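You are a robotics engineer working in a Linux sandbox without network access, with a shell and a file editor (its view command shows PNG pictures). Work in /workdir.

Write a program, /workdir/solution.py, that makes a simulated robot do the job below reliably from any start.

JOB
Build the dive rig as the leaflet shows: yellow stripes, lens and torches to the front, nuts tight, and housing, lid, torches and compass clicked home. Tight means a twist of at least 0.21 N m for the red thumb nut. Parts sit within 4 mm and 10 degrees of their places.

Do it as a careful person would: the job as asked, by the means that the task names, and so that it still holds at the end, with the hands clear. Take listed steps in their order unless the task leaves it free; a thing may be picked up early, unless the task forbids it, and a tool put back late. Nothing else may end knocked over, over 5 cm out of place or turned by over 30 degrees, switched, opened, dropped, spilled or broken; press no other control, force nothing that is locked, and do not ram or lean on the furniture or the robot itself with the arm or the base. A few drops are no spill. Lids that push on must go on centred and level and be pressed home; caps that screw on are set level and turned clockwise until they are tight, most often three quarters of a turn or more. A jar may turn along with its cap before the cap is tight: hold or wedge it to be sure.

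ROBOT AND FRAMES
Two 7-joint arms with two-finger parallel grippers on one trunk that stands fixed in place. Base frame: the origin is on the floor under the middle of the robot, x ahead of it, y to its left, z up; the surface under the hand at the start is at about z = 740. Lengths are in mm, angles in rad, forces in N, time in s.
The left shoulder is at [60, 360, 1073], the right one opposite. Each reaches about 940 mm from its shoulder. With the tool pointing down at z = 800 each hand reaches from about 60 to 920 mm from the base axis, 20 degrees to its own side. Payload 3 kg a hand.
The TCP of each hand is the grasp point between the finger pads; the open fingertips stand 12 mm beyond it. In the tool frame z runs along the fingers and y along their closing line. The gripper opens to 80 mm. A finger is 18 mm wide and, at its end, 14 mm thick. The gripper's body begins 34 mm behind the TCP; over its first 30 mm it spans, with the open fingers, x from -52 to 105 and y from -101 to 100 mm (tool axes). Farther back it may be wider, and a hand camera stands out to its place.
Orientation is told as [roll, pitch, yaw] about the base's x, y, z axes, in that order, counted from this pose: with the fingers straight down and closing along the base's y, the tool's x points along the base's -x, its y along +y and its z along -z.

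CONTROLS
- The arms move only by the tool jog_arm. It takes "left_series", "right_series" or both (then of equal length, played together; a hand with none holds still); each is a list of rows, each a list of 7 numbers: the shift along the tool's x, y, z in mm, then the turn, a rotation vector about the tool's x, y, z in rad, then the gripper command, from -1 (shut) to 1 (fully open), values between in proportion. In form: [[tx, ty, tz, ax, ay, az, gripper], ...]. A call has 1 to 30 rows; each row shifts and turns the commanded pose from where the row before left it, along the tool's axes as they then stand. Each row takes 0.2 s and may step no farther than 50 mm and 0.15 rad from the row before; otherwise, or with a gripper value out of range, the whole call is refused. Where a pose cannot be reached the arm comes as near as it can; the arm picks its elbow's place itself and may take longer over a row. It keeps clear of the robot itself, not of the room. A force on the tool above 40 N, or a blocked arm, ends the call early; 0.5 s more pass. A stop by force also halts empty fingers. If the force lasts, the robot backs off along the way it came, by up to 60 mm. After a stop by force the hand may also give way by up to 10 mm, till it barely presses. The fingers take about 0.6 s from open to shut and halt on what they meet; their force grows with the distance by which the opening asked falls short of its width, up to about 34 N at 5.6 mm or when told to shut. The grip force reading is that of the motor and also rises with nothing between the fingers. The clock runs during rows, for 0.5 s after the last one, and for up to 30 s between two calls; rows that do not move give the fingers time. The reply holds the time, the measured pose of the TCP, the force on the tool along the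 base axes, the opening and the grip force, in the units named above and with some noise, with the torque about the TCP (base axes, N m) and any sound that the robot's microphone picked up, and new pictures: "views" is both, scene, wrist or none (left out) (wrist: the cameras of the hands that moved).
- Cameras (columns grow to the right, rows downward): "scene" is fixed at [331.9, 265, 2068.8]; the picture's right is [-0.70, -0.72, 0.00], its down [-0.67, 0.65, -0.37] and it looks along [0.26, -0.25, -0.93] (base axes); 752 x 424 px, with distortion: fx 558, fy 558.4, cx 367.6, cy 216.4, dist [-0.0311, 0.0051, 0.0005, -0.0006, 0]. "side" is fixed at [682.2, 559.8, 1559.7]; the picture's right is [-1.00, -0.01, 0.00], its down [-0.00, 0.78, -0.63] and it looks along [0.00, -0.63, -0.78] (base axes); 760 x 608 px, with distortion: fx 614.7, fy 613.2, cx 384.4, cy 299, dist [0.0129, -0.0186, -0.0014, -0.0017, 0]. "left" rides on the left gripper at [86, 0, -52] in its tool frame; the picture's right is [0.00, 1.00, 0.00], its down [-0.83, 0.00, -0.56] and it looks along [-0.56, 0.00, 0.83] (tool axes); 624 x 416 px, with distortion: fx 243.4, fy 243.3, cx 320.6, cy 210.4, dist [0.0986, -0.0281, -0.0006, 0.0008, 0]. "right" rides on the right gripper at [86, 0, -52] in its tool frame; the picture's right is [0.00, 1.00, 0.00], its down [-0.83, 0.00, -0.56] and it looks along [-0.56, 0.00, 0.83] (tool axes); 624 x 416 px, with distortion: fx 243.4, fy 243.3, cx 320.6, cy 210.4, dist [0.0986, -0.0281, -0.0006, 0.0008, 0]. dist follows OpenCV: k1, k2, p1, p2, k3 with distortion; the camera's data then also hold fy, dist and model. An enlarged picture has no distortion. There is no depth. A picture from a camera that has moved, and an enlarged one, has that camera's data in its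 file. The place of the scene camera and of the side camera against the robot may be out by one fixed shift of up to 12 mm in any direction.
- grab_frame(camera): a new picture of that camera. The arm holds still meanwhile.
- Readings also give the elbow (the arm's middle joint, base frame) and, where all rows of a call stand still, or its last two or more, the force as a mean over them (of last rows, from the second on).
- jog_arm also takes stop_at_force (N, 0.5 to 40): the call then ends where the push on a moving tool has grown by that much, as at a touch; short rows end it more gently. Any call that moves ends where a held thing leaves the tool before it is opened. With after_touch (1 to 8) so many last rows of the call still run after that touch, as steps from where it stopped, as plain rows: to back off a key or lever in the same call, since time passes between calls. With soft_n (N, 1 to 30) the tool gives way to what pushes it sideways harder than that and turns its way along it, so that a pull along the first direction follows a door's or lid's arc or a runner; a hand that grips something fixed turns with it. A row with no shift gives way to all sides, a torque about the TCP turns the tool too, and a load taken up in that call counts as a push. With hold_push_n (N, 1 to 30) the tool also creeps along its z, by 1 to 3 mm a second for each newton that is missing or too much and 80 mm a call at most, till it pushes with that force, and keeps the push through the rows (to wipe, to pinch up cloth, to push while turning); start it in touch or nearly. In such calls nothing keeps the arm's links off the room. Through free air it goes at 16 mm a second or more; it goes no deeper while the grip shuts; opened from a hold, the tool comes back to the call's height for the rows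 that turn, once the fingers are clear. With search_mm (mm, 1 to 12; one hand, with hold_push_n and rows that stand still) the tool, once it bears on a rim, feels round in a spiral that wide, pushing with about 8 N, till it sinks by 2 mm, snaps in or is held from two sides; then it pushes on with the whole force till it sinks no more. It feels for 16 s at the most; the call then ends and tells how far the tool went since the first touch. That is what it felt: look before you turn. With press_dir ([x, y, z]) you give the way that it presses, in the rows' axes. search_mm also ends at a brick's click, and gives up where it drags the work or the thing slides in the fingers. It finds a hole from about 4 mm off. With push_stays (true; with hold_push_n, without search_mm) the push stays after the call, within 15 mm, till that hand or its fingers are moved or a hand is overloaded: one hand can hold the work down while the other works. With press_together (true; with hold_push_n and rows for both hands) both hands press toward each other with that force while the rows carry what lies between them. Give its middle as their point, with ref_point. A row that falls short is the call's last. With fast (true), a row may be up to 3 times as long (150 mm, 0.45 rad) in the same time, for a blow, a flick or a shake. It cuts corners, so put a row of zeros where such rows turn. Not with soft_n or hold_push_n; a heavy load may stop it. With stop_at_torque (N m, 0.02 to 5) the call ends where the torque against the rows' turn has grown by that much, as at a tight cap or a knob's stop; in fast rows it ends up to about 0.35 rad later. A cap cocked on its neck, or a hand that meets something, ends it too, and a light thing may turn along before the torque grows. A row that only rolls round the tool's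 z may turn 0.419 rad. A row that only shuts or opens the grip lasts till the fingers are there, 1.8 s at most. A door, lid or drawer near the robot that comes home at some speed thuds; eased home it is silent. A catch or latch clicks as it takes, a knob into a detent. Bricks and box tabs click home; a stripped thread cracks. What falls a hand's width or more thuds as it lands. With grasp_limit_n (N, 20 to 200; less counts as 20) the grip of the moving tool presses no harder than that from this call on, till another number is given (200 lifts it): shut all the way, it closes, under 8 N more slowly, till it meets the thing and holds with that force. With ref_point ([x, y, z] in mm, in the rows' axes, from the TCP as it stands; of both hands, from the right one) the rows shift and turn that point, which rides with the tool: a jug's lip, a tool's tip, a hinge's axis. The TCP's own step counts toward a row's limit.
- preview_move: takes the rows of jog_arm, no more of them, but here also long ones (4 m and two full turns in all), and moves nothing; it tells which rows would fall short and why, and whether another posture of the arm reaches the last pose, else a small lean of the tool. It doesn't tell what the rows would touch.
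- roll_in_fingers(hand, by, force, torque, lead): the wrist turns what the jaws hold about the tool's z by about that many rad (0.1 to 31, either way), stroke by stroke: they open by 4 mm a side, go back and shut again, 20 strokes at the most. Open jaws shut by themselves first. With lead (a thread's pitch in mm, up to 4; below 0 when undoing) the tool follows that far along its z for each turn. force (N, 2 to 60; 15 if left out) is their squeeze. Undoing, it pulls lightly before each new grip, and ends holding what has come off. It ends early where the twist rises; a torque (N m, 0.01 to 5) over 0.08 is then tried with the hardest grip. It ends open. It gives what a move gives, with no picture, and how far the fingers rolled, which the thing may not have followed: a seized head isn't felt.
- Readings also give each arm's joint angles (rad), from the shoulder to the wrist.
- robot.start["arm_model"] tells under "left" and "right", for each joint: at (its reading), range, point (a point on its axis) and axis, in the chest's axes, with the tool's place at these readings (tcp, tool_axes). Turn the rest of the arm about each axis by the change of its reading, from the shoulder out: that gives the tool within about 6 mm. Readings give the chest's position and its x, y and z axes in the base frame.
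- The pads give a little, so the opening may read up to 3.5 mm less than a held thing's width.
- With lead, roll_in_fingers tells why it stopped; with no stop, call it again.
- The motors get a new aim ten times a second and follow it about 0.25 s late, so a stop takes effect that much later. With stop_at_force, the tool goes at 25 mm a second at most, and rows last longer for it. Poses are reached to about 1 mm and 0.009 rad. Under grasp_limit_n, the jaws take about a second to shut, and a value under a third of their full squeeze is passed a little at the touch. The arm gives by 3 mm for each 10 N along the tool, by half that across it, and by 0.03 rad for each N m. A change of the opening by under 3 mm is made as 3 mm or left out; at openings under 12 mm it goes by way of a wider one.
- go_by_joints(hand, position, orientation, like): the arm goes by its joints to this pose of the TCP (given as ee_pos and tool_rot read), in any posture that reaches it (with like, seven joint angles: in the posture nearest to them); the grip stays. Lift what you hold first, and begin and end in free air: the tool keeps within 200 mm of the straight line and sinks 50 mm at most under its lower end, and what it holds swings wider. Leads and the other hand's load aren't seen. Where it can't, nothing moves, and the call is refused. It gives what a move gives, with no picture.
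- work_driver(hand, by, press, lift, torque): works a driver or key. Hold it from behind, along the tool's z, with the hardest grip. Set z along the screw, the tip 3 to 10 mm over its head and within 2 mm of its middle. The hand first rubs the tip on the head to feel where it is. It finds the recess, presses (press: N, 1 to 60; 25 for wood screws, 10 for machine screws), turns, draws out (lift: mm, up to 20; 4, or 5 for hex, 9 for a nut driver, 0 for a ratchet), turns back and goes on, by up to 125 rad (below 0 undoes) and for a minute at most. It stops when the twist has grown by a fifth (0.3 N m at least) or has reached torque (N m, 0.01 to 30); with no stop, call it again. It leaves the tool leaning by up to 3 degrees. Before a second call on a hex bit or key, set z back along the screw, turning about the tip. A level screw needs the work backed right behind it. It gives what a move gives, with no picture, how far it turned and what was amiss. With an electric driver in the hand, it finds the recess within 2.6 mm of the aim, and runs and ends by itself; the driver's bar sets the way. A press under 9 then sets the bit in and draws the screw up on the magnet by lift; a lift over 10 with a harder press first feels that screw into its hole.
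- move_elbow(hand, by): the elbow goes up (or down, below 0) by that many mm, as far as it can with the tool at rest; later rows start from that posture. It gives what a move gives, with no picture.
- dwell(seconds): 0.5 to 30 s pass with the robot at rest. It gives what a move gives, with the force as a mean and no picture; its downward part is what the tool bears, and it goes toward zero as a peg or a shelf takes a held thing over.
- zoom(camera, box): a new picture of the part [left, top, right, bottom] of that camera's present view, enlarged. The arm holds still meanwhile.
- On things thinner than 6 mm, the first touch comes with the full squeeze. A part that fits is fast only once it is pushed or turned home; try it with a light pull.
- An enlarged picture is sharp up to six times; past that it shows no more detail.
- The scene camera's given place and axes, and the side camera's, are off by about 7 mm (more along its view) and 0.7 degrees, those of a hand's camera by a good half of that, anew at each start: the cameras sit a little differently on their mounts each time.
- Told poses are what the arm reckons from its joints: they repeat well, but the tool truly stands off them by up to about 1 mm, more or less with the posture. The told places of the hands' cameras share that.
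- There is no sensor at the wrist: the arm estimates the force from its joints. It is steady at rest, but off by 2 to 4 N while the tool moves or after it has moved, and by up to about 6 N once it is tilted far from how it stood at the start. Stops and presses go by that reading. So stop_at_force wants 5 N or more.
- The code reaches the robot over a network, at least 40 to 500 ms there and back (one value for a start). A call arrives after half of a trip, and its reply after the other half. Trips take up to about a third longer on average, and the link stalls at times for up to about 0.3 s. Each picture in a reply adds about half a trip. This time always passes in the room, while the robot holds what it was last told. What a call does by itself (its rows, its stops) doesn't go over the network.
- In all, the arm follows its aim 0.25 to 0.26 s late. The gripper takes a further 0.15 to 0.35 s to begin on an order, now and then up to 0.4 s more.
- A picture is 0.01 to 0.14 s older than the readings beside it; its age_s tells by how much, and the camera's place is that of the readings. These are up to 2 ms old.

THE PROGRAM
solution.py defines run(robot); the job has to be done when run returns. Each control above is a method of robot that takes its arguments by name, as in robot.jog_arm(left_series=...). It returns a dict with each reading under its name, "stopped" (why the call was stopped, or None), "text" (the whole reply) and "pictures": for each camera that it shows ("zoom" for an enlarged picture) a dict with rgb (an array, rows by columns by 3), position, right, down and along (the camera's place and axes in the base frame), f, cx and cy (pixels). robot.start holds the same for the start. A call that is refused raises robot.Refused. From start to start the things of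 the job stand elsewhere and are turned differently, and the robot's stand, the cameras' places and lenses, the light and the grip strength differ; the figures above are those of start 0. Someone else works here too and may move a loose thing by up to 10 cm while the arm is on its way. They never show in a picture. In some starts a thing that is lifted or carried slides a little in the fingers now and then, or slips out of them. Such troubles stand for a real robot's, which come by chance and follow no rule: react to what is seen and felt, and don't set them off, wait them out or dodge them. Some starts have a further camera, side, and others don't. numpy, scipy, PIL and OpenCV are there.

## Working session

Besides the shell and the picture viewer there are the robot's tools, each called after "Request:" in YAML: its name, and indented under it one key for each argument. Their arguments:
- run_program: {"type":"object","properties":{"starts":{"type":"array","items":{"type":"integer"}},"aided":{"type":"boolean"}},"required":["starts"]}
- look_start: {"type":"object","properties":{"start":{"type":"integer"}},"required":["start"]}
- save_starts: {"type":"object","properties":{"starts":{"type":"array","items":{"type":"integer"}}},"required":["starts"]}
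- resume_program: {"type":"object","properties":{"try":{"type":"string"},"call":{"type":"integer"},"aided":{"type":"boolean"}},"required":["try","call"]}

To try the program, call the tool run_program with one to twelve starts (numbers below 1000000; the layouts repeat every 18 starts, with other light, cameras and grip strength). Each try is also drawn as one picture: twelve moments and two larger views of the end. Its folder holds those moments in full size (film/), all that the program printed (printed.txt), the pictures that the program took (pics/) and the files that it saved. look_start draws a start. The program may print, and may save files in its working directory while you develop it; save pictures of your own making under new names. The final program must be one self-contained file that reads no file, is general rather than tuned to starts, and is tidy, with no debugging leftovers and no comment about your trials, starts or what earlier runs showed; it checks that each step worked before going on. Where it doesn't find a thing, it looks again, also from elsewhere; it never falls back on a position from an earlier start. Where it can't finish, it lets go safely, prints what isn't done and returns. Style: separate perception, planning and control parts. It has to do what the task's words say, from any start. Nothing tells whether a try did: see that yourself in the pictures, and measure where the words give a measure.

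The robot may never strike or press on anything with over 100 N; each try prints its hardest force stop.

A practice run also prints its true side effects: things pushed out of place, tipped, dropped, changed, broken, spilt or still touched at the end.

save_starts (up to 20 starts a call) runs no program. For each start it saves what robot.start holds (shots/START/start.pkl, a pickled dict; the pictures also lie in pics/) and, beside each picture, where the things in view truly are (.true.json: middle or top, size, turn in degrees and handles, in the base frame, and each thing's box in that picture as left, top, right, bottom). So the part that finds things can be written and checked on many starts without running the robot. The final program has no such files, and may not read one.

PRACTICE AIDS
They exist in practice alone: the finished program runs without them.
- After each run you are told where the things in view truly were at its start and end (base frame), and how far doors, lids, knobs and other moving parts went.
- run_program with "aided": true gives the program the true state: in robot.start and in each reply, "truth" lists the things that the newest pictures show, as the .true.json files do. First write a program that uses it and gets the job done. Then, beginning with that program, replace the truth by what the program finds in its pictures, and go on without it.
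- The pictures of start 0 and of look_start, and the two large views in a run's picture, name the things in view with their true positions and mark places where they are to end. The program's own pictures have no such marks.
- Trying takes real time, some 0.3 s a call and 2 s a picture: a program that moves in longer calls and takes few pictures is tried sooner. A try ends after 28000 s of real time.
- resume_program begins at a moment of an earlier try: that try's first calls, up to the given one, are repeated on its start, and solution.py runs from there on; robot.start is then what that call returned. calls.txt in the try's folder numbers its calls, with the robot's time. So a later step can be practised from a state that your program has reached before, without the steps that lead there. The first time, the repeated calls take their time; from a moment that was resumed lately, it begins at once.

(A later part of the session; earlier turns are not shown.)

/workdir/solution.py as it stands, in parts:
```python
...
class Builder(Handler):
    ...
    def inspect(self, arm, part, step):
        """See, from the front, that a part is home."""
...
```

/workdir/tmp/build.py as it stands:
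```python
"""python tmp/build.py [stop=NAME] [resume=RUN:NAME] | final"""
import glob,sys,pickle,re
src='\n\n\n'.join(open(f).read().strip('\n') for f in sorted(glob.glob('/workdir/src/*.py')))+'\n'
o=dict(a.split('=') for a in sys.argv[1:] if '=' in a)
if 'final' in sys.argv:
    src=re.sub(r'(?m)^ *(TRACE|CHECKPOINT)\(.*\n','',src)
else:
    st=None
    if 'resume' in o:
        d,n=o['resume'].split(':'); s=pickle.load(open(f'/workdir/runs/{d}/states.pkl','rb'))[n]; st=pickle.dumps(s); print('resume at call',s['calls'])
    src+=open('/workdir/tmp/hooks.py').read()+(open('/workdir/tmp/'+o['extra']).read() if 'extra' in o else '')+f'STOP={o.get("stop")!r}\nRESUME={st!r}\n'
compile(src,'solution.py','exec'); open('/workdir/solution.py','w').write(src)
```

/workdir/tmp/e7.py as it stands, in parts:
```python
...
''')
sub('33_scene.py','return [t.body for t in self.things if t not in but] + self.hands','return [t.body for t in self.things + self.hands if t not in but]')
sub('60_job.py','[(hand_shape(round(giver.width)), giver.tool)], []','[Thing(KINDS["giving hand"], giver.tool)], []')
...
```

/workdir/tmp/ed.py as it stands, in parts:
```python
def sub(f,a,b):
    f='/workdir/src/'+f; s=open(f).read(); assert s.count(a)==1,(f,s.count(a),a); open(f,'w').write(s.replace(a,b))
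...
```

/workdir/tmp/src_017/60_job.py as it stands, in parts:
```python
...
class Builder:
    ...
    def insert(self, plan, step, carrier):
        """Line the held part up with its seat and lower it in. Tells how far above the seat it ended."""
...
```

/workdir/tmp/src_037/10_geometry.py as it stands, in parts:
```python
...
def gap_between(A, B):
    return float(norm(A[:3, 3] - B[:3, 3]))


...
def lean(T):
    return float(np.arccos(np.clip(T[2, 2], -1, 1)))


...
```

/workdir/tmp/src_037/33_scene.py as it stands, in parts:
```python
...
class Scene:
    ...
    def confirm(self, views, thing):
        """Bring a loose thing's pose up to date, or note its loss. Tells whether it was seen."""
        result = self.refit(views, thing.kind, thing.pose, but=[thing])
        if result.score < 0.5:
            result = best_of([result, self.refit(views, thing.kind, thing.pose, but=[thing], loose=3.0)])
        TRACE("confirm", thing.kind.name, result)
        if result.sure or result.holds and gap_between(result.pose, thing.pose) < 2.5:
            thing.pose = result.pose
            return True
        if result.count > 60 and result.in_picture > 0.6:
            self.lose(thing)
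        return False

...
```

```bash
cd /workdir; python - <<'E'
import sys; sys.path.insert(0,'tmp')
from ed import *
import inspect, ed
print(inspect.getsource(ed))
E
python tmp/build.py final; python tmp/lint.py; wc -l solution.py; sed -n 1,520p solution.py
```

```text
def sub(f,a,b):
    f='/workdir/src/'+f; s=open(f).read(); assert s.count(a)==1,(f,s.count(a),a); open(f,'w').write(s.replace(a,b))
def between(f,a,b,new):
    """replace from a up to (not including) b; b=None: to the end"""
    f='/workdir/src/'+f; s=open(f).read(); assert s.count(a)==1,(f,s.count(a),a); i=s.index(a); j=len(s) if b is None else s.index(b,i+1); open(f,'w').write(s[:i]+new+s[j:])

attrs never read set()
long []
lines 2733 trail []
3blank []
[(2691, '                print(f"Trying again: {trouble}.")'), (2728, '        print(f"Stopping: {trouble}.")'), (2732, '    print(f"Not done: {\', \'.join(missing)}." if missing else "The rig is built.")')]
2732 solution.py
"""Builds the dive rig of the leaflet with a two-armed robot.

Perception fits models of the parts to the pictures of the hands' cameras.
Planning picks an arm, a grasp and, where need be, a rest on the way to each seat.
Control carries the steps out in the leaflet's order, by sight and by touch, and
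checks each of them: a part that slips or has been moved is looked for and taken again.
"""

from contextlib import suppress
from dataclasses import dataclass, field, replace
from functools import cached_property, lru_cache
from itertools import product

import cv2
import numpy as np
from numpy import pi
from numpy.linalg import inv, norm
from scipy.ndimage import distance_transform_edt, gaussian_filter1d, grey_dilation
from scipy.spatial.transform import Rotation


# ----------------------------------------------------------------------------
# Geometry: poses are 4 x 4 matrices, lengths are mm
# ----------------------------------------------------------------------------

UP = np.array([0.0, 0.0, 1.0])
TOOL_DOWN = np.diag([-1.0, 1.0, -1.0, 1.0])


def pose(x=0.0, y=0.0, z=0.0, yaw=0.0, pitch=0.0, roll=0.0):
    T = np.eye(4)
    T[:3, :3] = Rotation.from_euler("xyz", [roll, pitch, yaw]).as_matrix()
    T[:3, 3] = x, y, z
    return T


def twist(step):
    """The pose for a shift (first three numbers) and a rotation vector."""
    T = np.eye(4)
    T[:3, :3] = cv2.Rodrigues(np.array(step[3:6], float))[0]
    T[:3, 3] = step[:3]
    return T


def apply(T, points):
    return np.asarray(points, float) @ T[:3, :3].T + T[:3, 3]


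def shifted(T, by):
    out = T.copy()
    out[:3, 3] += by
    return out


def raised(T, by):
    return shifted(T, by * UP)


def placed(T, position):
    out = T.copy()
    out[:3, 3] = position
    return out


def nudged(T, step):
    """T shifted, and turned about its own origin, along the outer axes."""
    return placed(twist(step) @ T, T[:3, 3] + step[:3])


def turn_between(A, B):
    """The rotation vector, in the outer axes, that turns A into B."""
    return Rotation.from_matrix(B[:3, :3] @ A[:3, :3].T).as_rotvec()


def blend(A, B, share):
    return nudged(A, share * np.r_[B[:3, 3] - A[:3, 3], turn_between(A, B)])


def gap_between(A, B):
    return float(norm(A[:3, 3] - B[:3, 3]))


def heading(T):
    return float(np.arctan2(T[1, 0], T[0, 0]))


def lean(T):
    return float(np.arccos(np.clip(T[2, 2], -1, 1)))


def wrap(angle):
    return (angle + pi) % (2 * pi) - pi


def unit(v):
    return v / np.maximum(norm(v, axis=-1, keepdims=True), 1e-9)


def box_distance(points, centre, half):
    """Signed distance from points to an upright box."""
    d = np.abs(points - centre) - half
    return norm(np.maximum(d, 0), axis=-1) + np.minimum(d.max(axis=-1), 0)


# ----------------------------------------------------------------------------
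# Shapes: every thing is a union of profiles swept round a rectangle
# ----------------------------------------------------------------------------

COLOURS = ("any", "clear", "steel", "white", "black", "blue", "yellow", "red",
           "orange", "teal", "beige")
ANY, CLEAR, STEEL, WHITE, BLACK, BLUE, YELLOW, RED, ORANGE, TEAL, BEIGE = range(11)


@dataclass
class Solid:
    """A profile of (radius, height) points, swept round a rectangle's outline.

    The profile runs up the outer wall. With a core of zero the solid is round.
    ends is "caps", "loop" (a tube) or "hole" (a pocket in another solid).
    """
    colour: object
    profile: list
    core: tuple = (0.0, 0.0)
    at: np.ndarray = field(default_factory=pose)
    ends: str = "caps"


def slab(colour, size, z, corner=0.3, bevel=0.0, at=None):
    """A block from height z[0] to z[1] with round corners and bevelled rims."""
    low, high = z
    profile = [(corner, low), (corner, high)]
    if bevel:
        profile = [(corner - bevel, low), (corner, low + bevel),
                   (corner, high - bevel), (corner - bevel, high)]
    return Solid(colour, profile, (size[0] / 2 - corner, size[1] / 2 - corner),
                 pose() if at is None else at)


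def outline(core, radius, steps=8):
    """The corners of a rounded rectangle, and the outward way of each side."""
    corner = max(radius, 0.0)
    half = np.maximum(np.array(core) + radius - corner, 0.0)
    angle = (np.arange(4)[:, None] + np.linspace(0, 1, steps + 1)) * pi / 2
    signs = np.repeat([[1, 1], [-1, 1], [-1, -1], [1, -1]], steps + 1, axis=0)
    angle = angle.ravel()
    points = signs * half + corner * np.c_[np.cos(angle), np.sin(angle)]
    middle = (angle + np.r_[angle[1:], 2 * pi]) / 2
    return points, np.c_[np.cos(middle), np.sin(middle)]


def along_ring(points, spacing):
    """Evenly spaced points on a closed line, with the side each lies on."""
    sides = np.roll(points, -1, axis=0) - points
    ends = np.r_[0, np.cumsum(norm(sides, axis=1))]
    count = max(int(round(ends[-1] / spacing)), 8)
    s = (np.arange(count) + 0.5) * ends[-1] / count
    side = np.clip(np.searchsorted(ends, s) - 1, 0, len(points) - 1)
    return points[side] + unit(sides[side]) * (s - ends[side])[:, None], side


class Shape:
    """Sample points of a thing's edges and surface, and its triangles."""

    def __init__(self, solids, spacing=2.0):
        self.solids = solids
        edges, surface, triangles = [], [], []
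        for solid in solids:
            self._sweep(solid, spacing, edges, surface, triangles)
        (self.edge, self.tangent, self.left, self.right,
         self.edge_colours, self.crease) = (np.concatenate(c) for c in zip(*edges))
        self.surface, self.normal, self.colour = (np.concatenate(c) for c in zip(*surface))
        self.triangles, self.facing, self.paint = (np.concatenate(c) for c in zip(*triangles))
        self.low, self.high = self.edge.min(axis=0), self.edge.max(axis=0)
        self.middle = (self.low + self.high) / 2
        self.radius = float(norm(self.edge - self.middle, axis=1).max())
        self.levers = np.array([norm(np.delete(self.edge - self.middle, k, 1), axis=1).max() for k in range(3)])
        self.skin = np.concatenate([self.edge, self.surface])
        self.shell = np.concatenate([self.edge[self.crease], self.surface])
        self._drop_covered_surface()

    @staticmethod
    def _sweep(solid, spacing, edges, surface, triangles):
        profile = [tuple(map(float, p)) for p in solid.profile]
        inner = -min(solid.core)
        if solid.ends == "caps":
            profile = [(inner, profile[0][1])] + profile + [(inner, profile[-1][1])]
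        elif solid.ends == "loop":
            profile = profile + profile[:1]
        else:
            profile = [(profile[0][0] + 0.3, profile[0][1])] + profile
        count = len(profile) - 1
        colours = np.broadcast_to(solid.colour, count)
        R = solid.at[:3, :3]
        way = outline(solid.core, 1.0)[1]

        def ring(radius, z):
            flat = outline(solid.core, radius)[0]
            return apply(solid.at, np.c_[flat, np.full(len(flat), z)])

        def add_edges(points, tangent, left, right, pair, crease):
            n = len(points)
            edges.append((points, unit(tangent), left, right, np.tile(pair, (n, 1)), np.full(n, crease)))

        rings = [ring(*p) for p in profile]
        steps = np.diff(profile, axis=0)
        flat = unit(np.c_[steps[:, 1], -steps[:, 0]])
        normals = [np.c_[way * n[0], np.full(len(way), n[1])] @ R.T for n in flat]
        for j in range(count):
            a, b, length = rings[j], rings[j + 1], norm(steps[j])
            a2, b2 = np.roll(a, -1, axis=0), np.roll(b, -1, axis=0)
            if solid.ends != "hole":
                faces = np.concatenate([np.stack([a, a2, b2], 1), np.stack([a, b2, b], 1)])
                keep = norm(np.cross(faces[:, 1] - faces[:, 0], faces[:, 2] - faces[:, 0]), axis=1) > 1e-6
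                triangles.append((faces[keep], np.tile(normals[j], (2, 1))[keep],
                                  np.full(keep.sum(), colours[j])))
                rows = max(int(round(length / (1.6 * spacing))), int(length > 1.8))
                for share in (np.arange(rows) + 0.5) / max(rows, 1):
                    points, side = along_ring(ring(*(profile[j] + share * steps[j])), 1.6 * spacing)
                    surface.append((points, normals[j][side], np.full(len(side), colours[j])))
                rows = int(round(length / spacing)) if abs(flat[j, 0]) > 0.3 else 0
                for share in (np.arange(rows) + 0.5) / max(rows, 1):
                    add_edges(a + share * (b - a), b - a, np.roll(normals[j], 1, axis=0),
                              normals[j], [colours[j]] * 2, False)
            if j > 0 or solid.ends == "loop":
                crease = flat[j] @ flat[j - 1] < 0.9 or colours[j] != colours[j - 1]
                points, side = along_ring(a, spacing)
                add_edges(points, (a2 - a)[side], normals[j][side], normals[j - 1][side],
                          [colours[j], colours[j - 1]], crease)

    def _drop_covered_surface(self):
        """Leave out surface points that lie under a stripe or in another solid."""
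        keep = np.ones(len(self.surface), bool)
        for solid in self.solids:
            radius, z = np.array(solid.profile, float).T
            if solid.ends == "loop":
                continue
            local = apply(inv(solid.at), self.surface + 0.05 * self.normal)
            out = box_distance(local[:, :2], 0, np.array(solid.core)) - radius.min()
            top = z.max() + (0.5 if solid.ends == "hole" else 0)
            keep &= ~((out < 0) & (local[:, 2] > z.min()) & (local[:, 2] < top))
        self.surface, self.normal, self.colour = self.surface[keep], self.normal[keep], self.colour[keep]


class Wire:
    """Straight edges, each a (start, end, colour to its right), seen from one side."""

    def __init__(self, lines, facing):
        counts = [max(int(norm(b - a) / 0.8), 4) for a, b, _ in lines]
        self.edge = np.concatenate([np.linspace(a, b, n) for (a, b, _), n in zip(lines, counts)])
        self.tangent = np.repeat([unit(b - a) for a, b, _ in lines], counts, axis=0)
        self.edge_colours = np.repeat([(ANY, colour) for _, _, colour in lines], counts, axis=0)
        self.left = self.right = np.tile(facing, (len(self.edge), 1))
        self.crease = np.ones(len(self.edge), bool)
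        self.surface = self.normal = self.facing = np.zeros((0, 3))
        self.triangles, self.paint = np.zeros((0, 3, 3)), np.zeros(0, int)
        self.colour, self.middle, self.radius = np.zeros(0, int), np.zeros(3), 0.0


# ----------------------------------------------------------------------------
# Models: the things, each standing on z = 0, its length along x, its front to -y
# ----------------------------------------------------------------------------

TABLE = 740.0
TRAY_FLOOR = 4.0
POST, PIN, SOCKET = 92.0, 46.0, 134.0
FORWARD = pose(roll=pi / 2)


def both(x):
    return pose(-x), pose(x)


def tube(colour, outer, inner, height, bevel):
    return Solid(colour, [(outer - bevel, 0), (outer, bevel), (outer, height - bevel),
                          (outer - bevel, height), (inner, height), (inner, 0)], ends="loop")


def hole(radius, top, bottom, at=pose(), core=(0.0, 0.0)):
    return Solid(ANY, [(radius + 0.8, top), (radius, top - 0.8), (radius, bottom)], core, at, "hole")


def tray(length, depth):
    return Solid(BEIGE, [(7, 0), (7, 10), (4.5, 10), (4.5, TRAY_FLOOR)], (length / 2 - 7, depth / 2 - 7))


SOLIDS = {
    "base": [
        slab(BLUE, (240, 76), (0.5, 12), 14.5, 0.6),
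        slab(YELLOW, (200, 6), (11.9, 12.2), 2, at=pose(y=-33)),
        Solid(BLACK, [(5, 12), (5, 19), (4, 20), (2, 20), (0.8, 18.5), (0.8, 12)], (38, 19),
              pose(y=4), "loop"),
        *[Solid(STEEL, [(5, 12), (5, 115.5), (4, 116.5), (4, 130), (3, 131.2)], at=T) for T in both(POST)]],
    "housing": [
        Solid(CLEAR, [(5, 0), (5, 37.4), (4.4, 38), (1.5, 38), (0.6, 37.2), (0.6, 4)], (33, 14), ends="loop"),
        *[slab(BLACK, (8.8, 9.2), (10.3, 35.8), at=T @ pose(y=-23.6)) for T in both(22.5)],
        slab(BLACK, (36.2, 9.2), (10.3, 12.7), at=pose(y=-23.6)),
        *[slab(BLACK, (1, 12), (22, 37), 0.2, at=T) for T in both(37.6)]],
    "camera": [
        slab(WHITE, (64, 26), (0, 44), 5.3, 1.2),
        slab(RED, (10, 8), (43.9, 44.3), 3.4, at=pose(20)),
        slab(BLACK, (25.8, 25.8), (12.9, 13.3), 4, at=pose(z=24) @ FORWARD),
        slab(BLACK, (52, 31), (-13.2, -12.9), at=pose(z=22.5) @ FORWARD)],
    "lid": [slab(TEAL, (76, 38), (0, 16), 5.4, 1.2), hole(0.6, 0, -12, pose(roll=pi), (33, 14))],
    "filter": [slab(ORANGE, (44, 40), (-2, 2), 4, at=pose(z=20) @ FORWARD)],
    "weight": [tube(STEEL, 23, 5.7, 12, 1)],
    "grip": [tube(BLACK, 14.8, 5.9, 84, 1.0)],
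    "bar": [
        slab(BLUE, (296, 35.8), (0, 8), 5, 0.7),
        slab(YELLOW, (280, 3.6), (7.9, 8.2), 1, at=pose(y=-15.2)),
        slab(YELLOW, (280, 4.2), (17.8, 18.1), 1, at=pose(z=4) @ FORWARD),
        *[Solid(STEEL, [(4, 8), (4, 33.5), (2.5, 35)], at=T) for T in both(PIN)],
        *[hole(5.8, 8, 0, T) for T in both(POST)],
        *[hole(1, 8, 0, T, (4.7, 4.7)) for T in both(SOCKET)],
        hole(12, 8, 3)],
    "nut": [Solid(RED, [(9.6, 0), (9.6, 3), (14.9, 5), (14.9, 14.8), (13.9, 16), (4.2, 16), (4.2, 0)],
                  ends="loop")],
    "compass": [
        Solid([BLACK] * 6 + [WHITE], [(10.5, 0), (10.5, 5), (14.9, 5), (14.9, 18), (13.9, 19), (12, 19)]),
        slab(RED, (2.4, 10), (18.9, 19.2), at=pose(y=5)),
        slab(BLACK, (2.4, 10), (18.9, 19.2), at=pose(y=-5))],
    "float": [tube(YELLOW, 17.9, 4.7, 44, 3)],
    "torch": [
        Solid([BLACK] * 5 + [RED, BLACK, BLACK, BLACK, STEEL, ANY],
              [(12.8, -28), (14.9, -26), (14.9, 9), (17.9, 14), (17.9, 17), (17.9, 22), (17.9, 27),
               (16.9, 28), (15, 28), (5, 28)], at=pose(z=44) @ FORWARD),
        Solid(BLACK, [(10.8, 8), (10.8, 12), (6.8, 15), (6.8, 30)]),
        slab(STEEL, (10, 10), (0, 8))],
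    "first tray": [
        tray(228, 288),
        slab(WHITE, (62, 22), (4, 16), 2, at=pose(62, -87)),
        *[Solid(WHITE, [(3.5, 4), (3.5, 20), (2, 21.5)], at=pose(x, 105)) for x in (-56, 0)]],
    "second tray": [
        tray(228, 298),
        slab(WHITE, (116, 36), (4, 16), 3, at=pose(-38, 97)),
        *[slab(WHITE, (52, 10), (4, 14), at=pose(72, y)) for y in (71, -69)]],
    "leaflet": [slab(WHITE, (421, 3), (0, 297), at=pose(roll=-0.5))],
}


# ----------------------------------------------------------------------------
# Models: the hand, in the tool frame
# ----------------------------------------------------------------------------

CAMERA_MOUNT = pose(86.4, 0, -52, yaw=pi / 2, roll=-0.5975)

# Edges of the pad and of the link of one finger, with y from the pad's face.
FINGER_EDGES = np.array([
    [[8.64, 1.57, 10.30], [8.74, 8.37, 10.36]], [[9.49, 9.35, 8.54], [9.60, 9.35, -4.76]],
    [[7.85, 7.93, -5.84], [-6.15, 7.91, -5.87]], [[-7.88, 7.42, -5.49], [-7.77, 0.93, -5.37]],
    [[-8.24, 0.17, -4.47], [-8.46, 0.16, 0.18]], [[9.74, 16.33, -7.01], [11.12, 27.14, -25.54]],
    [[9.84, 8.91, -7.50], [10.80, 16.09, -19.86]], [[-8.28, 8.72, -7.16], [-9.02, 14.29, -16.92]]])
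PAD_EDGES = 5


def finger_wire(opening):
    lines = []
    for number, (a, b) in enumerate(FINGER_EDGES + [0, opening / 2, 0]):
        colour = BLACK if number < PAD_EDGES else ANY
        lines += [(a, b, colour), (b * [1, -1, 1], a * [1, -1, 1], colour)]
    return Wire(lines, [1.0, 0.0, -1.0])


def finger_solids(opening):
    """Pad, link and carrier of both fingers."""
    solids = []
    for side in (pose(), pose(yaw=pi)):
        face = side @ pose(y=opening / 2)
        solids += [slab(ANY, (18.4, 14.6), (-4.8, 12), at=face @ pose(y=7.1)),
                   slab(ANY, (19, 8), (-26, 1), at=face @ pose(y=11.7, z=-3.5, roll=0.535)),
                   slab(ANY, (20, 16), (-36, -21), at=face @ pose(y=23))]
    return solids


@lru_cache(maxsize=None)
def finger_shape(opening):
    return Shape(finger_solids(opening), spacing=20)


# Palm, its thick middle, plug, camera, the camera's bracket, flange and wrist.
HAND_SOLIDS = [
    slab(ANY, (40, 203), (-100, -34), 8), slab(ANY, (64, 130), (-110, -62), 25),
    slab(ANY, (34, 38), (-82, -42), at=pose(-35)), slab(ANY, (35, 28), (-72, -34), at=pose(87.5)),
    slab(ANY, (70, 28), (-110, -58), at=pose(50)), slab(ANY, (96, 96), (-170, -110), 48),
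    slab(ANY, (120, 120), (-280, -170), 60)]
SOLIDS["giving hand"] = HAND_SOLIDS + finger_solids(44)


@lru_cache(maxsize=None)
def hand_points():
    return np.concatenate([Shape(HAND_SOLIDS[:5], 3.2).shell, Shape(HAND_SOLIDS[5:], 5.0).shell])


@lru_cache(maxsize=None)
def finger_points(opening):
    return Shape(finger_solids(opening), 2.0).shell


@lru_cache(maxsize=None)
def hand_corners():
    """The points of the hand that stand out farthest ahead and sideways, each with a fourth number 1."""
    points = np.concatenate([hand_points(), finger_points(12)])
    ways = [[np.cos(a), np.sin(a), z] for a in np.arange(16) * pi / 8 for z in (-0.5, 0, 0.5, 1, 2, 4)]
    corners = points[np.unique((points @ np.transpose(ways)).argmax(axis=0))]
    return np.c_[corners, np.ones(len(corners))]


def distance_to(solids, points):
    """The least distance from points to solids of upright walls."""
    least = np.inf
    for solid in solids:
        radius, z = np.array(solid.profile, float).T
        local = apply(inv(solid.at), points)
        out = box_distance(local[:, :2], 0, np.array(solid.core)) - radius.max()
        least = min(least, box_distance(np.c_[out, local[:, 2]], [-1e3, z.mean()], [1e3, np.ptp(z) / 2]).min())
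    return least


# ----------------------------------------------------------------------------
# Models: what is on the table
# ----------------------------------------------------------------------------

@dataclass(eq=False)
class Kind:
    """A kind of thing: how many there are, and what it is known by.

    turns is the number of headings at which it looks the same (0: it is round);
    foot is its height over the tray's floor where a holder carries it; a thing
    that flips looks the same upside down.
    """
    name: str
    count: int
    key: int
    turns: int = 1
    foot: float = 0.0
    flips: bool = False

    @cached_property
    def shape(self):
        return Shape(SOLIDS[self.name], 2.0 if self.count else 4.0)

    @cached_property
    def headings(self):
        """The turns about its upright axis that leave it the same."""
        count = self.turns or 24
        return np.array([pose(yaw=2 * pi * k / count) for k in range(count)])

    @cached_property
    def symmetries(self):
        """All the turns that leave it the same."""
        flip = pose(z=self.shape.high[2], pitch=pi)
        return np.concatenate([self.headings, flip @ self.headings]) if self.flips else self.headings

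    def is_at(self, T, goal, gap, angle):
        """Whether a thing at pose T is within this gap and angle of a goal."""
        return any(gap_between(T @ S, goal) < gap
                   and (norm(turn_between(T @ S, goal)) if self.turns else lean(inv(goal) @ T @ S)) < angle
                   for S in self.symmetries)


KINDS = {kind.name: kind for kind in (
    Kind("first tray", 0, BEIGE), Kind("second tray", 0, BEIGE), Kind("leaflet", 0, WHITE),
    Kind("giving hand", 0, ANY),
    Kind("base", 1, BLUE), Kind("bar", 1, BLUE, foot=7), Kind("float", 2, YELLOW, 0, flips=True),
    Kind("nut", 2, RED, 0), Kind("lid", 1, TEAL, 2), Kind("filter", 1, ORANGE, 2, foot=2, flips=True),
    Kind("torch", 2, RED, foot=4), Kind("camera", 1, RED), Kind("grip", 2, BLACK, 0, flips=True),
    Kind("compass", 1, BLACK), Kind("housing", 1, BLACK), Kind("weight", 2, STEEL, 0, flips=True))}


# ----------------------------------------------------------------------------
# Perception: pictures
# ----------------------------------------------------------------------------

# Hue (degrees), its tolerance, and the least saturation of the coloured parts.
HUES = {BLUE: (217, 13, 0.42), YELLOW: (46, 9, 0.42), RED: (1, 8, 0.42),
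        ORANGE: (21, 7, 0.45), TEAL: (185, 13, 0.32)}


def ramp(value, zero, one):
    return np.clip((value - zero) / (one - zero), 0, 1)


class View:
    """A picture, with the place and lens of its camera."""

    def __init__(self, picture, place=None, grey=None):
        self.rgb = np.asarray(picture["rgb"])
        self.pose = place
        self.focal = np.array([picture["f"], picture.get("fy", picture["f"])], float)
        self.centre = np.array([picture["cx"], picture["cy"]], float)
        self.grey = np.percentile(self.rgb[::4, ::4], 70, axis=(0, 1)) if grey is None else grey
        self.size = np.array(self.rgb.shape[1::-1])
        self.blockers = []
        if picture.get("dist") is not None:
            K = np.array([[self.focal[0], 0, self.centre[0]],
                          [0, self.focal[1], self.centre[1]], [0, 0, 1]])
            self.rgb = cv2.undistort(self.rgb, K, np.array(picture["dist"], float))

    def pixels(self, local):
        """Where points, given in the camera's frame, show in the picture."""
        return local[..., :2] / np.maximum(local[..., 2:], 1.0) * self.focal + self.centre

    def project(self, points):
        return self.pixels(apply(inv(self.pose), points))

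    def inside(self, uv, margin=3):
        return ((uv > margin) & (uv < self.size - 1 - margin)).all(axis=-1)

    def on_plane(self, uv, z):
        """The points at height z that show at these pixels."""
        rays = np.c_[(uv - self.centre) / self.focal, np.ones(len(uv))] @ self.pose[:3, :3].T
        reach = (z - self.pose[2, 3]) / np.minimum(rays[:, 2], -1e-3)
        return self.pose[:3, 3] + rays * reach[:, None]

    @cached_property
    def balanced(self):
        """The picture, smoothed and scaled so that the table top is grey 1."""
        return cv2.GaussianBlur(self.rgb.astype(np.float32), (0, 0), 0.7) / self.grey.astype(np.float32)

    @cached_property
    def tone(self):
```

```bash
cd /workdir; python - <<'E'
import sys; sys.path.insert(0,'tmp')
from ed import *
sub('33_scene.py',"""        if result.sure or result.holds and gap_between(result.pose, thing.pose) < 2.5:
""","""        close = gap_between(result.pose, thing.pose) < (2.5 if lean(thing.pose) < 0.1 else 5)
        if result.sure or result.holds and close:
""")
E
cat src/41_grasps.py src/42_steps.py
```

```text
# ----------------------------------------------------------------------------
# Planning: grasps
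# ----------------------------------------------------------------------------

PAD_MIDDLE = 3.5
WIDEST = 80
ACROSS, ALONG, ENDWISE = [pose()], [pose(yaw=pi / 2)], [pose(roll=pi / 2)]
ALL_ROUND = [pose(yaw=k * pi / 12) for k in range(12)]
PITCHES = np.r_[np.arange(-30, 30) * pi / 30, 0.24, -0.24, 0.375]

# Where the pads may hold a thing: its width there, the closing lines (along the thing's y,
# x or z), the pads' middle as lists of x, y and z, best first, and a cost.
PINCHES = {
    "base": [(48, ACROSS, (0, 8, -8, 10, -10), (4,), (23.5, 24.2), 0)],
    "housing": [(38, ACROSS, (0, 3, -3, 6, -6), (0,), (29, 32, 34.5), 0),
                (47.2, ACROSS, (22.5, -22.5), (-4.6,), (28, 33, 18), 8),
                (38, ENDWISE, (26, -26), (-12, 12), (19,), 8)],
    "camera": [(26, ACROSS, (0, 6, -6, 12, -12, 22, -22), (0,), (37, 40, 30, 22, 8), 0),
               (64, ALONG, (0,), (0, 3, -3), (37, 40, 30, 22, 8), 0.3),
               (44, ENDWISE, (0, 20, -20), (0, 3, -3), (22,), 8)],
    "lid": [(38, ACROSS, (0, 4, -4, 8, -8), (0,), (9.8, 11.2, 12.5, 13.5), 0),
            (38, ACROSS, (0, 14, -14, 28, -28), (0,), (13.8, 2.2, 6), 8),
            (16, ENDWISE, (0, 28, -28), (12, -12), (8,), 8)],
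    "filter": [(4, ACROSS, (0, 5, -5, 10, -10), (0,), (38.5, 40.5, 35), 0),
               (4, ACROSS, (13, -13), (0,), (9,), 8),
               (44, ALONG, (0,), (0, 7.6, -7.6, 9, -9), (31, 20, 9), 8),
               (40, ENDWISE, (0,), (7.6, -7.6, 9, -9), (20,), 8)],
    "weight": [(46, ACROSS, (0,), (0,), (9.8, 11.2, 12.5, 13.7), 0),
               (46, ACROSS, (0,), (0,), (15.4, 16.2), 3),
               (12, ENDWISE, (15,), (0,), (6,), 8)],
    "grip": [(29.4, ACROSS, (0,), (0,), (76, 79, 70, 56, 42), 0)],
    "bar": [(35.8, ACROSS, (0, 8, -8, 16, -16), (0,), (6, 8, 9.8, 11), 0),
            (35.8, ACROSS, (0, 20, -20), (0,), (13.7, 2), 8),
            (8, ALONG, (PIN, -PIN), (0,), (22, 28), 12),
            (8, ENDWISE, (23, -23), (11, -11), (4,), 12)],
    "nut": [(29.8, ACROSS, (0,), (0,), (11, 12.5, 14, 6, 2.2, 0), 0),
            (16, ENDWISE, (3,), (0,), (8,), 8)],
    "compass": [(29.8, ALL_ROUND, (0,), (0,), (15, 16.5, 17.5, 9, 5, 2), 0),
                (19, ENDWISE, (0,), (0,), (9.5,), 8)],
    "float": [(35.8, ACROSS, (0,), (0,), (32, 36, 26), 0),
              (44, ENDWISE, (0, 5), (0,), (22,), 8)],
    "torch": [(29.8, ALONG, (0,), (2, 6), (44, 47), 0),
              (29.8, ALONG, (0,), (19, -4), (44,), 6),
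              (56, ACROSS, (0,), (0,), (44, 49), 6),
              (29.8, ENDWISE, (0,), (21,), (44,), 8)],
}

# The sides on which a thing can stand, upright first, each with the lean from
# which it still settles there.
ON_END = [pose(pitch=pi / 2), pose(pitch=-pi / 2)]
STANCES = {
    "base": [(pose(), 0.3)], "weight": [(pose(), 0.6)], "bar": [(pose(), 0.6)],
    "grip": [(pose(), 0.12)], "float": [(pose(), 0.3)], "torch": [(pose(), 0)],
    "housing": [(pose(), 0.4), *((T, 0.16) for T in ON_END)],
    "camera": [(pose(), 0.25), *((T, 0.16) for T in ON_END)],
    "lid": [(pose(), 0.5), *((T, 0.04) for T in ON_END)],
    "nut": [(pose(), 0.5), (ON_END[0], 0.32)],
    "compass": [(pose(), 0.5), (ON_END[0], 0.36)],
}


@dataclass(eq=False)
class Grasp:
    """The tool's pose in the frame of the thing that it holds. The fingers shut to no less than least."""
    kind: Kind
    tool: np.ndarray
    width: float
    least: float
    cost: float

    @cached_property
    def fouling(self):
        """The cost of the hand's nearness to the thing itself."""
        points = apply(inv(self.tool), self.kind.shape.skin)
        fingers = distance_to(finger_solids(self.width + 2), points)
        hand = distance_to(HAND_SOLIDS, points)
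        return 4 * ramp(hand, 9, 2) + ramp(fingers, 0.8, 0.3) if fingers > 0.3 and hand > 2 else np.inf


@lru_cache(maxsize=None)
def grasps(kind):
    found = []
    pitches = [pose(pitch=pitch) @ TOOL_DOWN @ pose(z=-PAD_MIDDLE) for pitch in PITCHES]
    for width, lines, xs, ys, zs, extra in PINCHES[kind.name]:
        flips = (0, pi) if kind.turns == 1 or lines is ENDWISE else (0,)
        for x, y, (rank, z), line, flip in product(xs, ys, enumerate(zs), lines, flips):
            cost = extra + 0.07 * (abs(x - xs[0]) + abs(y - ys[0])) + 0.25 * rank
            pinch = pose(x, y, z) @ line @ pose(yaw=flip)
            found += [Grasp(kind, pinch @ pitch, width, max(width - 4.5, 1), cost) for pitch in pitches]
    return found


def rough_grasps(thing):
    """Pinches from all round a thing as it lies. It may swing into line as the fingers shut."""
    points, found = apply(thing.pose, thing.kind.shape.surface), []
    x, y, z = points.mean(axis=0)
    heights = np.maximum(np.linspace(z, points[:, 2].max() + 4, 4), points[:, 2].min() + 9.6)
    for yaw, height in product(np.arange(24) * pi / 12, np.unique(heights)):
        pinch = pose(x, y, height, yaw)
        local = apply(inv(pinch), points)
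        across = local[(np.abs(local[:, 0]) < 16) & (local[:, 2] > -14), 1]
        if len(across) and np.ptp(across) < WIDEST - 7:
            pinch = inv(thing.pose) @ pinch @ pose(y=(across.min() + across.max()) / 2)
            width, cost = np.ptp(across), 10 + np.ptp(across) / 15 + (height - z) / 4
            found += [Grasp(thing.kind, pinch @ pose(pitch=pitch) @ TOOL_DOWN @ pose(z=-PAD_MIDDLE), width, 1, cost)
                      for pitch in np.arange(-4, 5) * 0.24]
    return found


def lean_costs(poses, tools, most_tilt):
    """For each tool (in a thing's frame) and pose of the thing, the cost of the tool's lean."""
    upward = poses[:, 2] @ tools
    angle, roll = np.arccos(np.clip(-upward[..., 2], -1, 1)), np.abs(upward[..., 1])
    good = (angle < most_tilt) & (roll < 0.45)
    good[good] = (upward[good] @ hand_corners().T).min(axis=1) > TABLE
    return np.where(good, 1.2 * angle + 3 * roll, np.inf)


# ----------------------------------------------------------------------------
# Planning: bringing a thing from one place to another
# ----------------------------------------------------------------------------

@dataclass
class Goals:
    """Poses at which a thing may be let go, with the poses in which it then comes to rest.

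    slide is how far it may slide down by itself; most_tilt limits the tool's lean.
    """
    poses: np.ndarray
    rests: np.ndarray
    slide: float = 0.0
    most_tilt: float = 1.0

    @cached_property
    def costs(self):
        agreement = (self.poses[:, 2, :3] * self.rests[:, 2, :3]).sum(axis=1)
        return 5 * np.arccos(np.clip(agreement, -1, 1))

    def has(self, rest):
        return any(np.array_equal(T, rest) for T in self.rests)

    def without(self, unwanted):
        keep = np.array([not unwanted(T) for T in self.rests], bool)
        return Goals(self.poses[keep], self.rests[keep], self.slide, self.most_tilt)


@dataclass
class Pick:
    """How to take a thing: which of its like turns the grasp means, and the fingers' opening."""
    turn: np.ndarray
    opening: float
    cost: float


@dataclass
class Place:
    """Where a thing is let go, or how far above that, and how it comes to rest."""
    goal: np.ndarray
    drop: float
    rest: np.ndarray
    cost: float


@dataclass
class Transfer:
    thing: Thing
    arm: object
    grasp: Grasp
    pick: Pick
    place: Place
    cost: float
    hands_over: bool = False

    @property
    def grip(self):
        """The tool's pose when it takes the thing."""
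        return self.thing.pose @ self.pick.turn @ self.grasp.tool


def cheapest(options):
    return min((option for option in options if option and option.cost < np.inf),
               key=lambda option: option.cost, default=None)


def least_first(costs):
    return sorted(np.flatnonzero(costs < np.inf), key=lambda k: costs[k])


class Planner:
    """Plans how one thing gets from where it is to another place."""
    LET_GO = 8
    AWKWARD = 10

    def __init__(self, scene, arms, thing, without=(), closest=1.5):
        self.arms, self.kind, self.thing = arms, thing.kind, thing
        self.relief = Relief(scene, [thing, *without, *scene.hands], closest)
        self.at_start = Relief(scene, [thing, *without], closest) if scene.hands else self.relief
        self.bench = scene.bench[0, 3]

    @staticmethod
    def strains(arm, relief, poses, tools, costs):
        """These costs of each tool at each pose of the thing, with the arm's strain added."""
        k, m = np.nonzero(costs < np.inf)
        reached, out = poses[m] @ tools[k], costs.copy()
        if len(k):
            out[k, m] += arm.linkage.strain(reached, relief) + 0.1 * np.abs(reached[:, 0, 1])
        return out

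    def gets_round(self, start, tool, opening):
        """Whether the open fingers, coming straight down, pass the thing itself."""
        points = apply(start, self.kind.shape.shell[::2]) - UP * np.array([7, 15, 25, 37, 50])[:, None, None]
        return distance_to(finger_solids(opening), apply(inv(tool), points.reshape(-1, 3))) > 0.5

    def best_pick(self, start, grasp, costs, limit):
        """The cheapest way, under a limit, to take the thing in this grasp."""
        best = Pick(None, None, limit)
        for k in least_first(costs):
            tool = start @ self.kind.symmetries[k] @ grasp.tool
            if any(norm(turn_between(T, tool)) < 0.35 for T in self.thing.failed):
                continue
            for extra, cost in ((16, costs[k]), (7, costs[k] + 1)):
                if cost < best.cost:
                    opening = min(round(grasp.width + extra), WIDEST)
                    cost += Relief.crowding(self.at_start.hand_lack(tool, opening))
                    if cost < best.cost and self.gets_round(start, tool, opening):
                        best = Pick(self.kind.symmetries[k], opening, cost)
        return best if best.opening else None

    def best_place(self, goals, tool, width, costs, limit=np.inf, slack=0.0):
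        """The cheapest way, under a limit, to let go of the thing that this tool holds."""
        best = Place(None, None, None, limit)
        for k in least_first(costs):
            if costs[k] < best.cost:
                lack = self.relief.hand_lack(goals.poses[k] @ tool, min(round(width + self.LET_GO), WIDEST))
                lack[:, 0] -= slack
                for drop in {0.0, *lack[(lack > 0) & (lack < goals.slide)]}:
                    cost = costs[k] + Relief.crowding(lack - drop) + 0.05 * drop
                    best = min(best, Place(goals.poses[k], drop, goals.rests[k], cost), key=lambda place: place.cost)
        return None if best.goal is None else best

    def transfer(self, goals, start=None, choice=None):
        """The best way to bring the thing to one of the goals in one of a choice of grasps, or None."""
        start = self.thing.pose if start is None else start
        starts, choice = start @ self.kind.symmetries, choice or grasps(self.kind)
        tools = np.array([grasp.tool for grasp in choice])
        first = lean_costs(starts, tools, 1.0)
        usable = np.flatnonzero(first.min(axis=1) < np.inf)
        choice, tools, first = [choice[k] for k in usable], tools[usable], first[usable]
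        last = lean_costs(goals.poses, tools, goals.most_tilt) + goals.costs
        bounds = [grasp.cost for grasp in choice] + first.min(axis=1) + last.min(axis=1, initial=np.inf)
        order, best = least_first(bounds), Transfer(None, None, None, None, None, np.inf)
        for batch in (order[k:k + 20] for k in range(0, len(order), 20)):
            batch = [k for k in batch if bounds[k] < best.cost and bounds[k] + choice[k].fouling < best.cost]
            for arm in self.arms:
                here = self.strains(arm, self.at_start, starts, tools[batch], first[batch])
                reached = np.where(here.min(axis=1, keepdims=True) < np.inf, last[batch], np.inf)
                there = self.strains(arm, self.relief, goals.poses, tools[batch], reached)
                for k, a, b in zip(batch, here, there):
                    grasp = choice[k]
                    own = grasp.cost + grasp.fouling
                    pick = b.min() < np.inf and self.best_pick(start, grasp, a, best.cost - own - b.min())
                    place = pick and self.best_place(goals, grasp.tool, grasp.width, b, best.cost - own - pick.cost)
                    if place:
                        best = Transfer(self.thing, arm, grasp, pick, place, own + pick.cost + place.cost)
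        return best if best.arm else None

    def place_held(self, arm, goals):
        """The best way to bring the thing to one of the goals as the hand now holds it, or None."""
        tools = inv(arm.in_hand)[None]
        costs = lean_costs(goals.poses, tools, 1.2) + goals.costs
        costs = self.strains(arm, self.relief, goals.poses, tools, costs)[0]
        costs += [norm(turn_between(T, self.thing.pose)) for T in goals.poses]
        return self.best_place(goals, tools[0], arm.width, costs, slack=2.5)

    def standing(self, T, x, y):
        """The thing turned like T, on the table, with its middle over x and y."""
        T = shifted(T, [x, y, 0] - apply(T, self.kind.shape.middle))
        return raised(T, TABLE - apply(T, self.kind.shape.edge)[:, 2].min())

    def has_room(self, T):
        cells = self.relief.cells(apply(T, self.kind.shape.skin[::5]))
        return max(self.relief.layers[-1][cells].max(), self.relief.floor[cells].max()) < TABLE + 1

    def rests(self, stances, clear_of=()):
        """Goals on the bare table, to either side of the rig, for these (side up, lean) pairs."""
        poses, rests = [], []
        for (stance, give), side, yaw in product(stances, (1, -1), np.arange(12) * pi / 6):
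            spots = (self.standing(pose(yaw=yaw) @ stance, self.bench + x, side * y)
                     for y in (300, 350, 250, 400) for x in (0, 40, -35))
            free = (T for T in spots if self.has_room(T) and all(gap_between(T, t.pose) > 170 for t in clear_of))
            rest = next(free, None)
            if rest is None:
                continue
            x, y, height = apply(rest, self.kind.shape.middle) - TABLE * UP
            for dx, dy in [(0, 0)] + [d for g in (give / 2, give) if g for d in ((g, 0), (-g, 0), (0, g), (0, -g))]:
                leaning = pose(yaw=yaw) @ pose(pitch=dx, roll=-dy) @ stance
                poses.append(self.standing(leaning, *apply(pose(x, y, yaw=yaw), [dx * height, dy * height, 0])[:2]))
                rests.append(rest)
        return Goals(np.reshape(poses, (-1, 4, 4)), np.reshape(rests, (-1, 4, 4)))

    @cached_property
    def stages(self):
        """Rests on the table on the way to a seat: upright, on end, and turned as it is now."""
        stances = STANCES.get(self.kind.name, [])
        return [self.rests(some) for some in (stances[:1], stances[1:], [(self.thing.pose, 0)])]

    def offer(self, start):
        """For a thing too thin to stand: a way to hold it up by its foot for the other hand to take, or None."""
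        if self.kind.name in STANCES:
            return None
        poses = pose(self.bench + 60, 0, TABLE + 260) @ self.kind.headings
        by_foot = [grasp for grasp in grasps(self.kind) if grasp.tool[2, 0] < -0.95 and grasp.tool[2, 3] < 15]
        plan = self.transfer(Goals(poses, poses, most_tilt=1.9), start, by_foot)
        return plan and replace(plan, hands_over=True)

    def route(self, goals, depth=3, start=None):
        """The first transfer of a way to a goal, with rests between where need be, at the whole way's cost."""
        best = self.transfer(goals, start) or self.offer(start)
        for stage, rests in enumerate(self.stages[:depth] if not best or best.cost > self.AWKWARD else ()):
            choice = grasps(self.kind) + (rough_grasps(self.thing) if rests is self.stages[-1] else [])
            for _ in range(3):
                first = self.transfer(rests, start, choice)
                then = first and self.route(goals, stage, first.place.rest)
                if not first or then:
                    break
                tried = first.place.rest
                rests = rests.without(lambda T: gap_between(T, tried) < 200 and norm(turn_between(T, tried)) < 0.6)
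            if then:
                return cheapest([best, replace(first, cost=first.cost + then.cost + 1)])
        return best

    def topple(self):
        """A way to put the thing in the open, as near upright as can be, and let it settle as it will, or None."""
        T, choice = self.thing.pose, grasps(self.kind) + rough_grasps(self.thing)
        stances = (twist([0, 0, 0, *angle * unit(np.cross(T[:3, 2], UP))]) @ T
                   for angle in np.linspace(min(lean(T), 1.5), 0, 6))
        return next(filter(None, (self.transfer(self.rests([(stance, 0)]), T, choice) for stance in stances)), None)


def next_transfer(scene, arms, things, goals):
    """What to move first so as to bring one of these things to a goal: that thing, or one in its way."""
    def effort(plan):
        return plan.cost if plan else np.inf

    plan = cheapest(Planner(scene, arms, thing).transfer(goals) for thing in things)
    if effort(plan) > Planner.AWKWARD:
        plan = cheapest(Planner(scene, arms, thing).route(goals) for thing in things)
    if effort(plan) < 7:
        return plan
    thing = plan.thing if plan else things[0]
    near = sorted((t for t in scene.things if not t.mounted and 0 < norm(t.middle - thing.middle) < 170),
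                  key=lambda t: norm(t.middle - thing.middle))[:6]
    free = near and Planner(scene, arms, thing, near).route(goals)
    if not effort(free) < effort(plan) - 3:
        return plan

    def hindrance(other):
        relief = Relief(scene, {thing, *near} - {other})
        return (effort(Planner(scene, arms, thing, [other]).transfer(goals)) < effort(free) + 2,
                Relief.crowding(relief.hand_lack(free.grip, free.pick.opening)))

    for other in sorted(near, key=hindrance, reverse=True)[:3]:
        planner = Planner(scene, arms, other)
        aside = planner.transfer(planner.rests(STANCES.get(other.kind.name, [])[:1], clear_of=[thing]))
        if aside and aside.cost < effort(plan) - 3:
            return aside
    return plan


# ----------------------------------------------------------------------------
# Planning: the steps of the leaflet
# ----------------------------------------------------------------------------

@dataclass(eq=False)
class Step:
    """A part's seat in the frame of the part that carries it.

    entry is the height over the seat at which the two first meet; slide is how
    far the part may slide down by itself where the hand cannot follow; thread is
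    how far it has to be screwed down; most_tilt is how far the tool may lean.
    """
    part: str
    carrier: str
    seat: np.ndarray
    entry: float
    slide: float = 0.0
    clicks: bool = False
    thread: float = 0.0
    hides_rig: bool = False
    most_tilt: float = 0.63

    def goals(self, seat):
        poses = seat @ KINDS[self.part].headings
        return Goals(poses, poses, self.slide, self.most_tilt)


STEPS = [
    Step("housing", "base", pose(y=4, z=12), 8, clicks=True),
    Step("camera", "housing", pose(z=4), 34, slide=16),
    Step("lid", "housing", pose(z=38), 10, clicks=True),
    Step("filter", "housing", pose(y=-23.5, z=13), 23, slide=19, most_tilt=0.9),
    *[Step("weight", "base", T @ pose(z=12), 119, slide=90) for T in both(POST)],
    *[Step("grip", "base", T @ pose(z=24), 107, slide=8) for T in both(POST)],
    Step("bar", "base", pose(z=108), 23, hides_rig=True),
    *[Step("nut", "base", T @ pose(z=116), 15, thread=7.5, most_tilt=0.05) for T in both(POST)],
    Step("compass", "bar", pose(z=3), 5, clicks=True),
    *[Step("float", "bar", T @ pose(z=8), 27) for T in both(PIN)],
    *[Step("torch", "bar", T, 8, clicks=True) for T in both(SOCKET)],
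]
```

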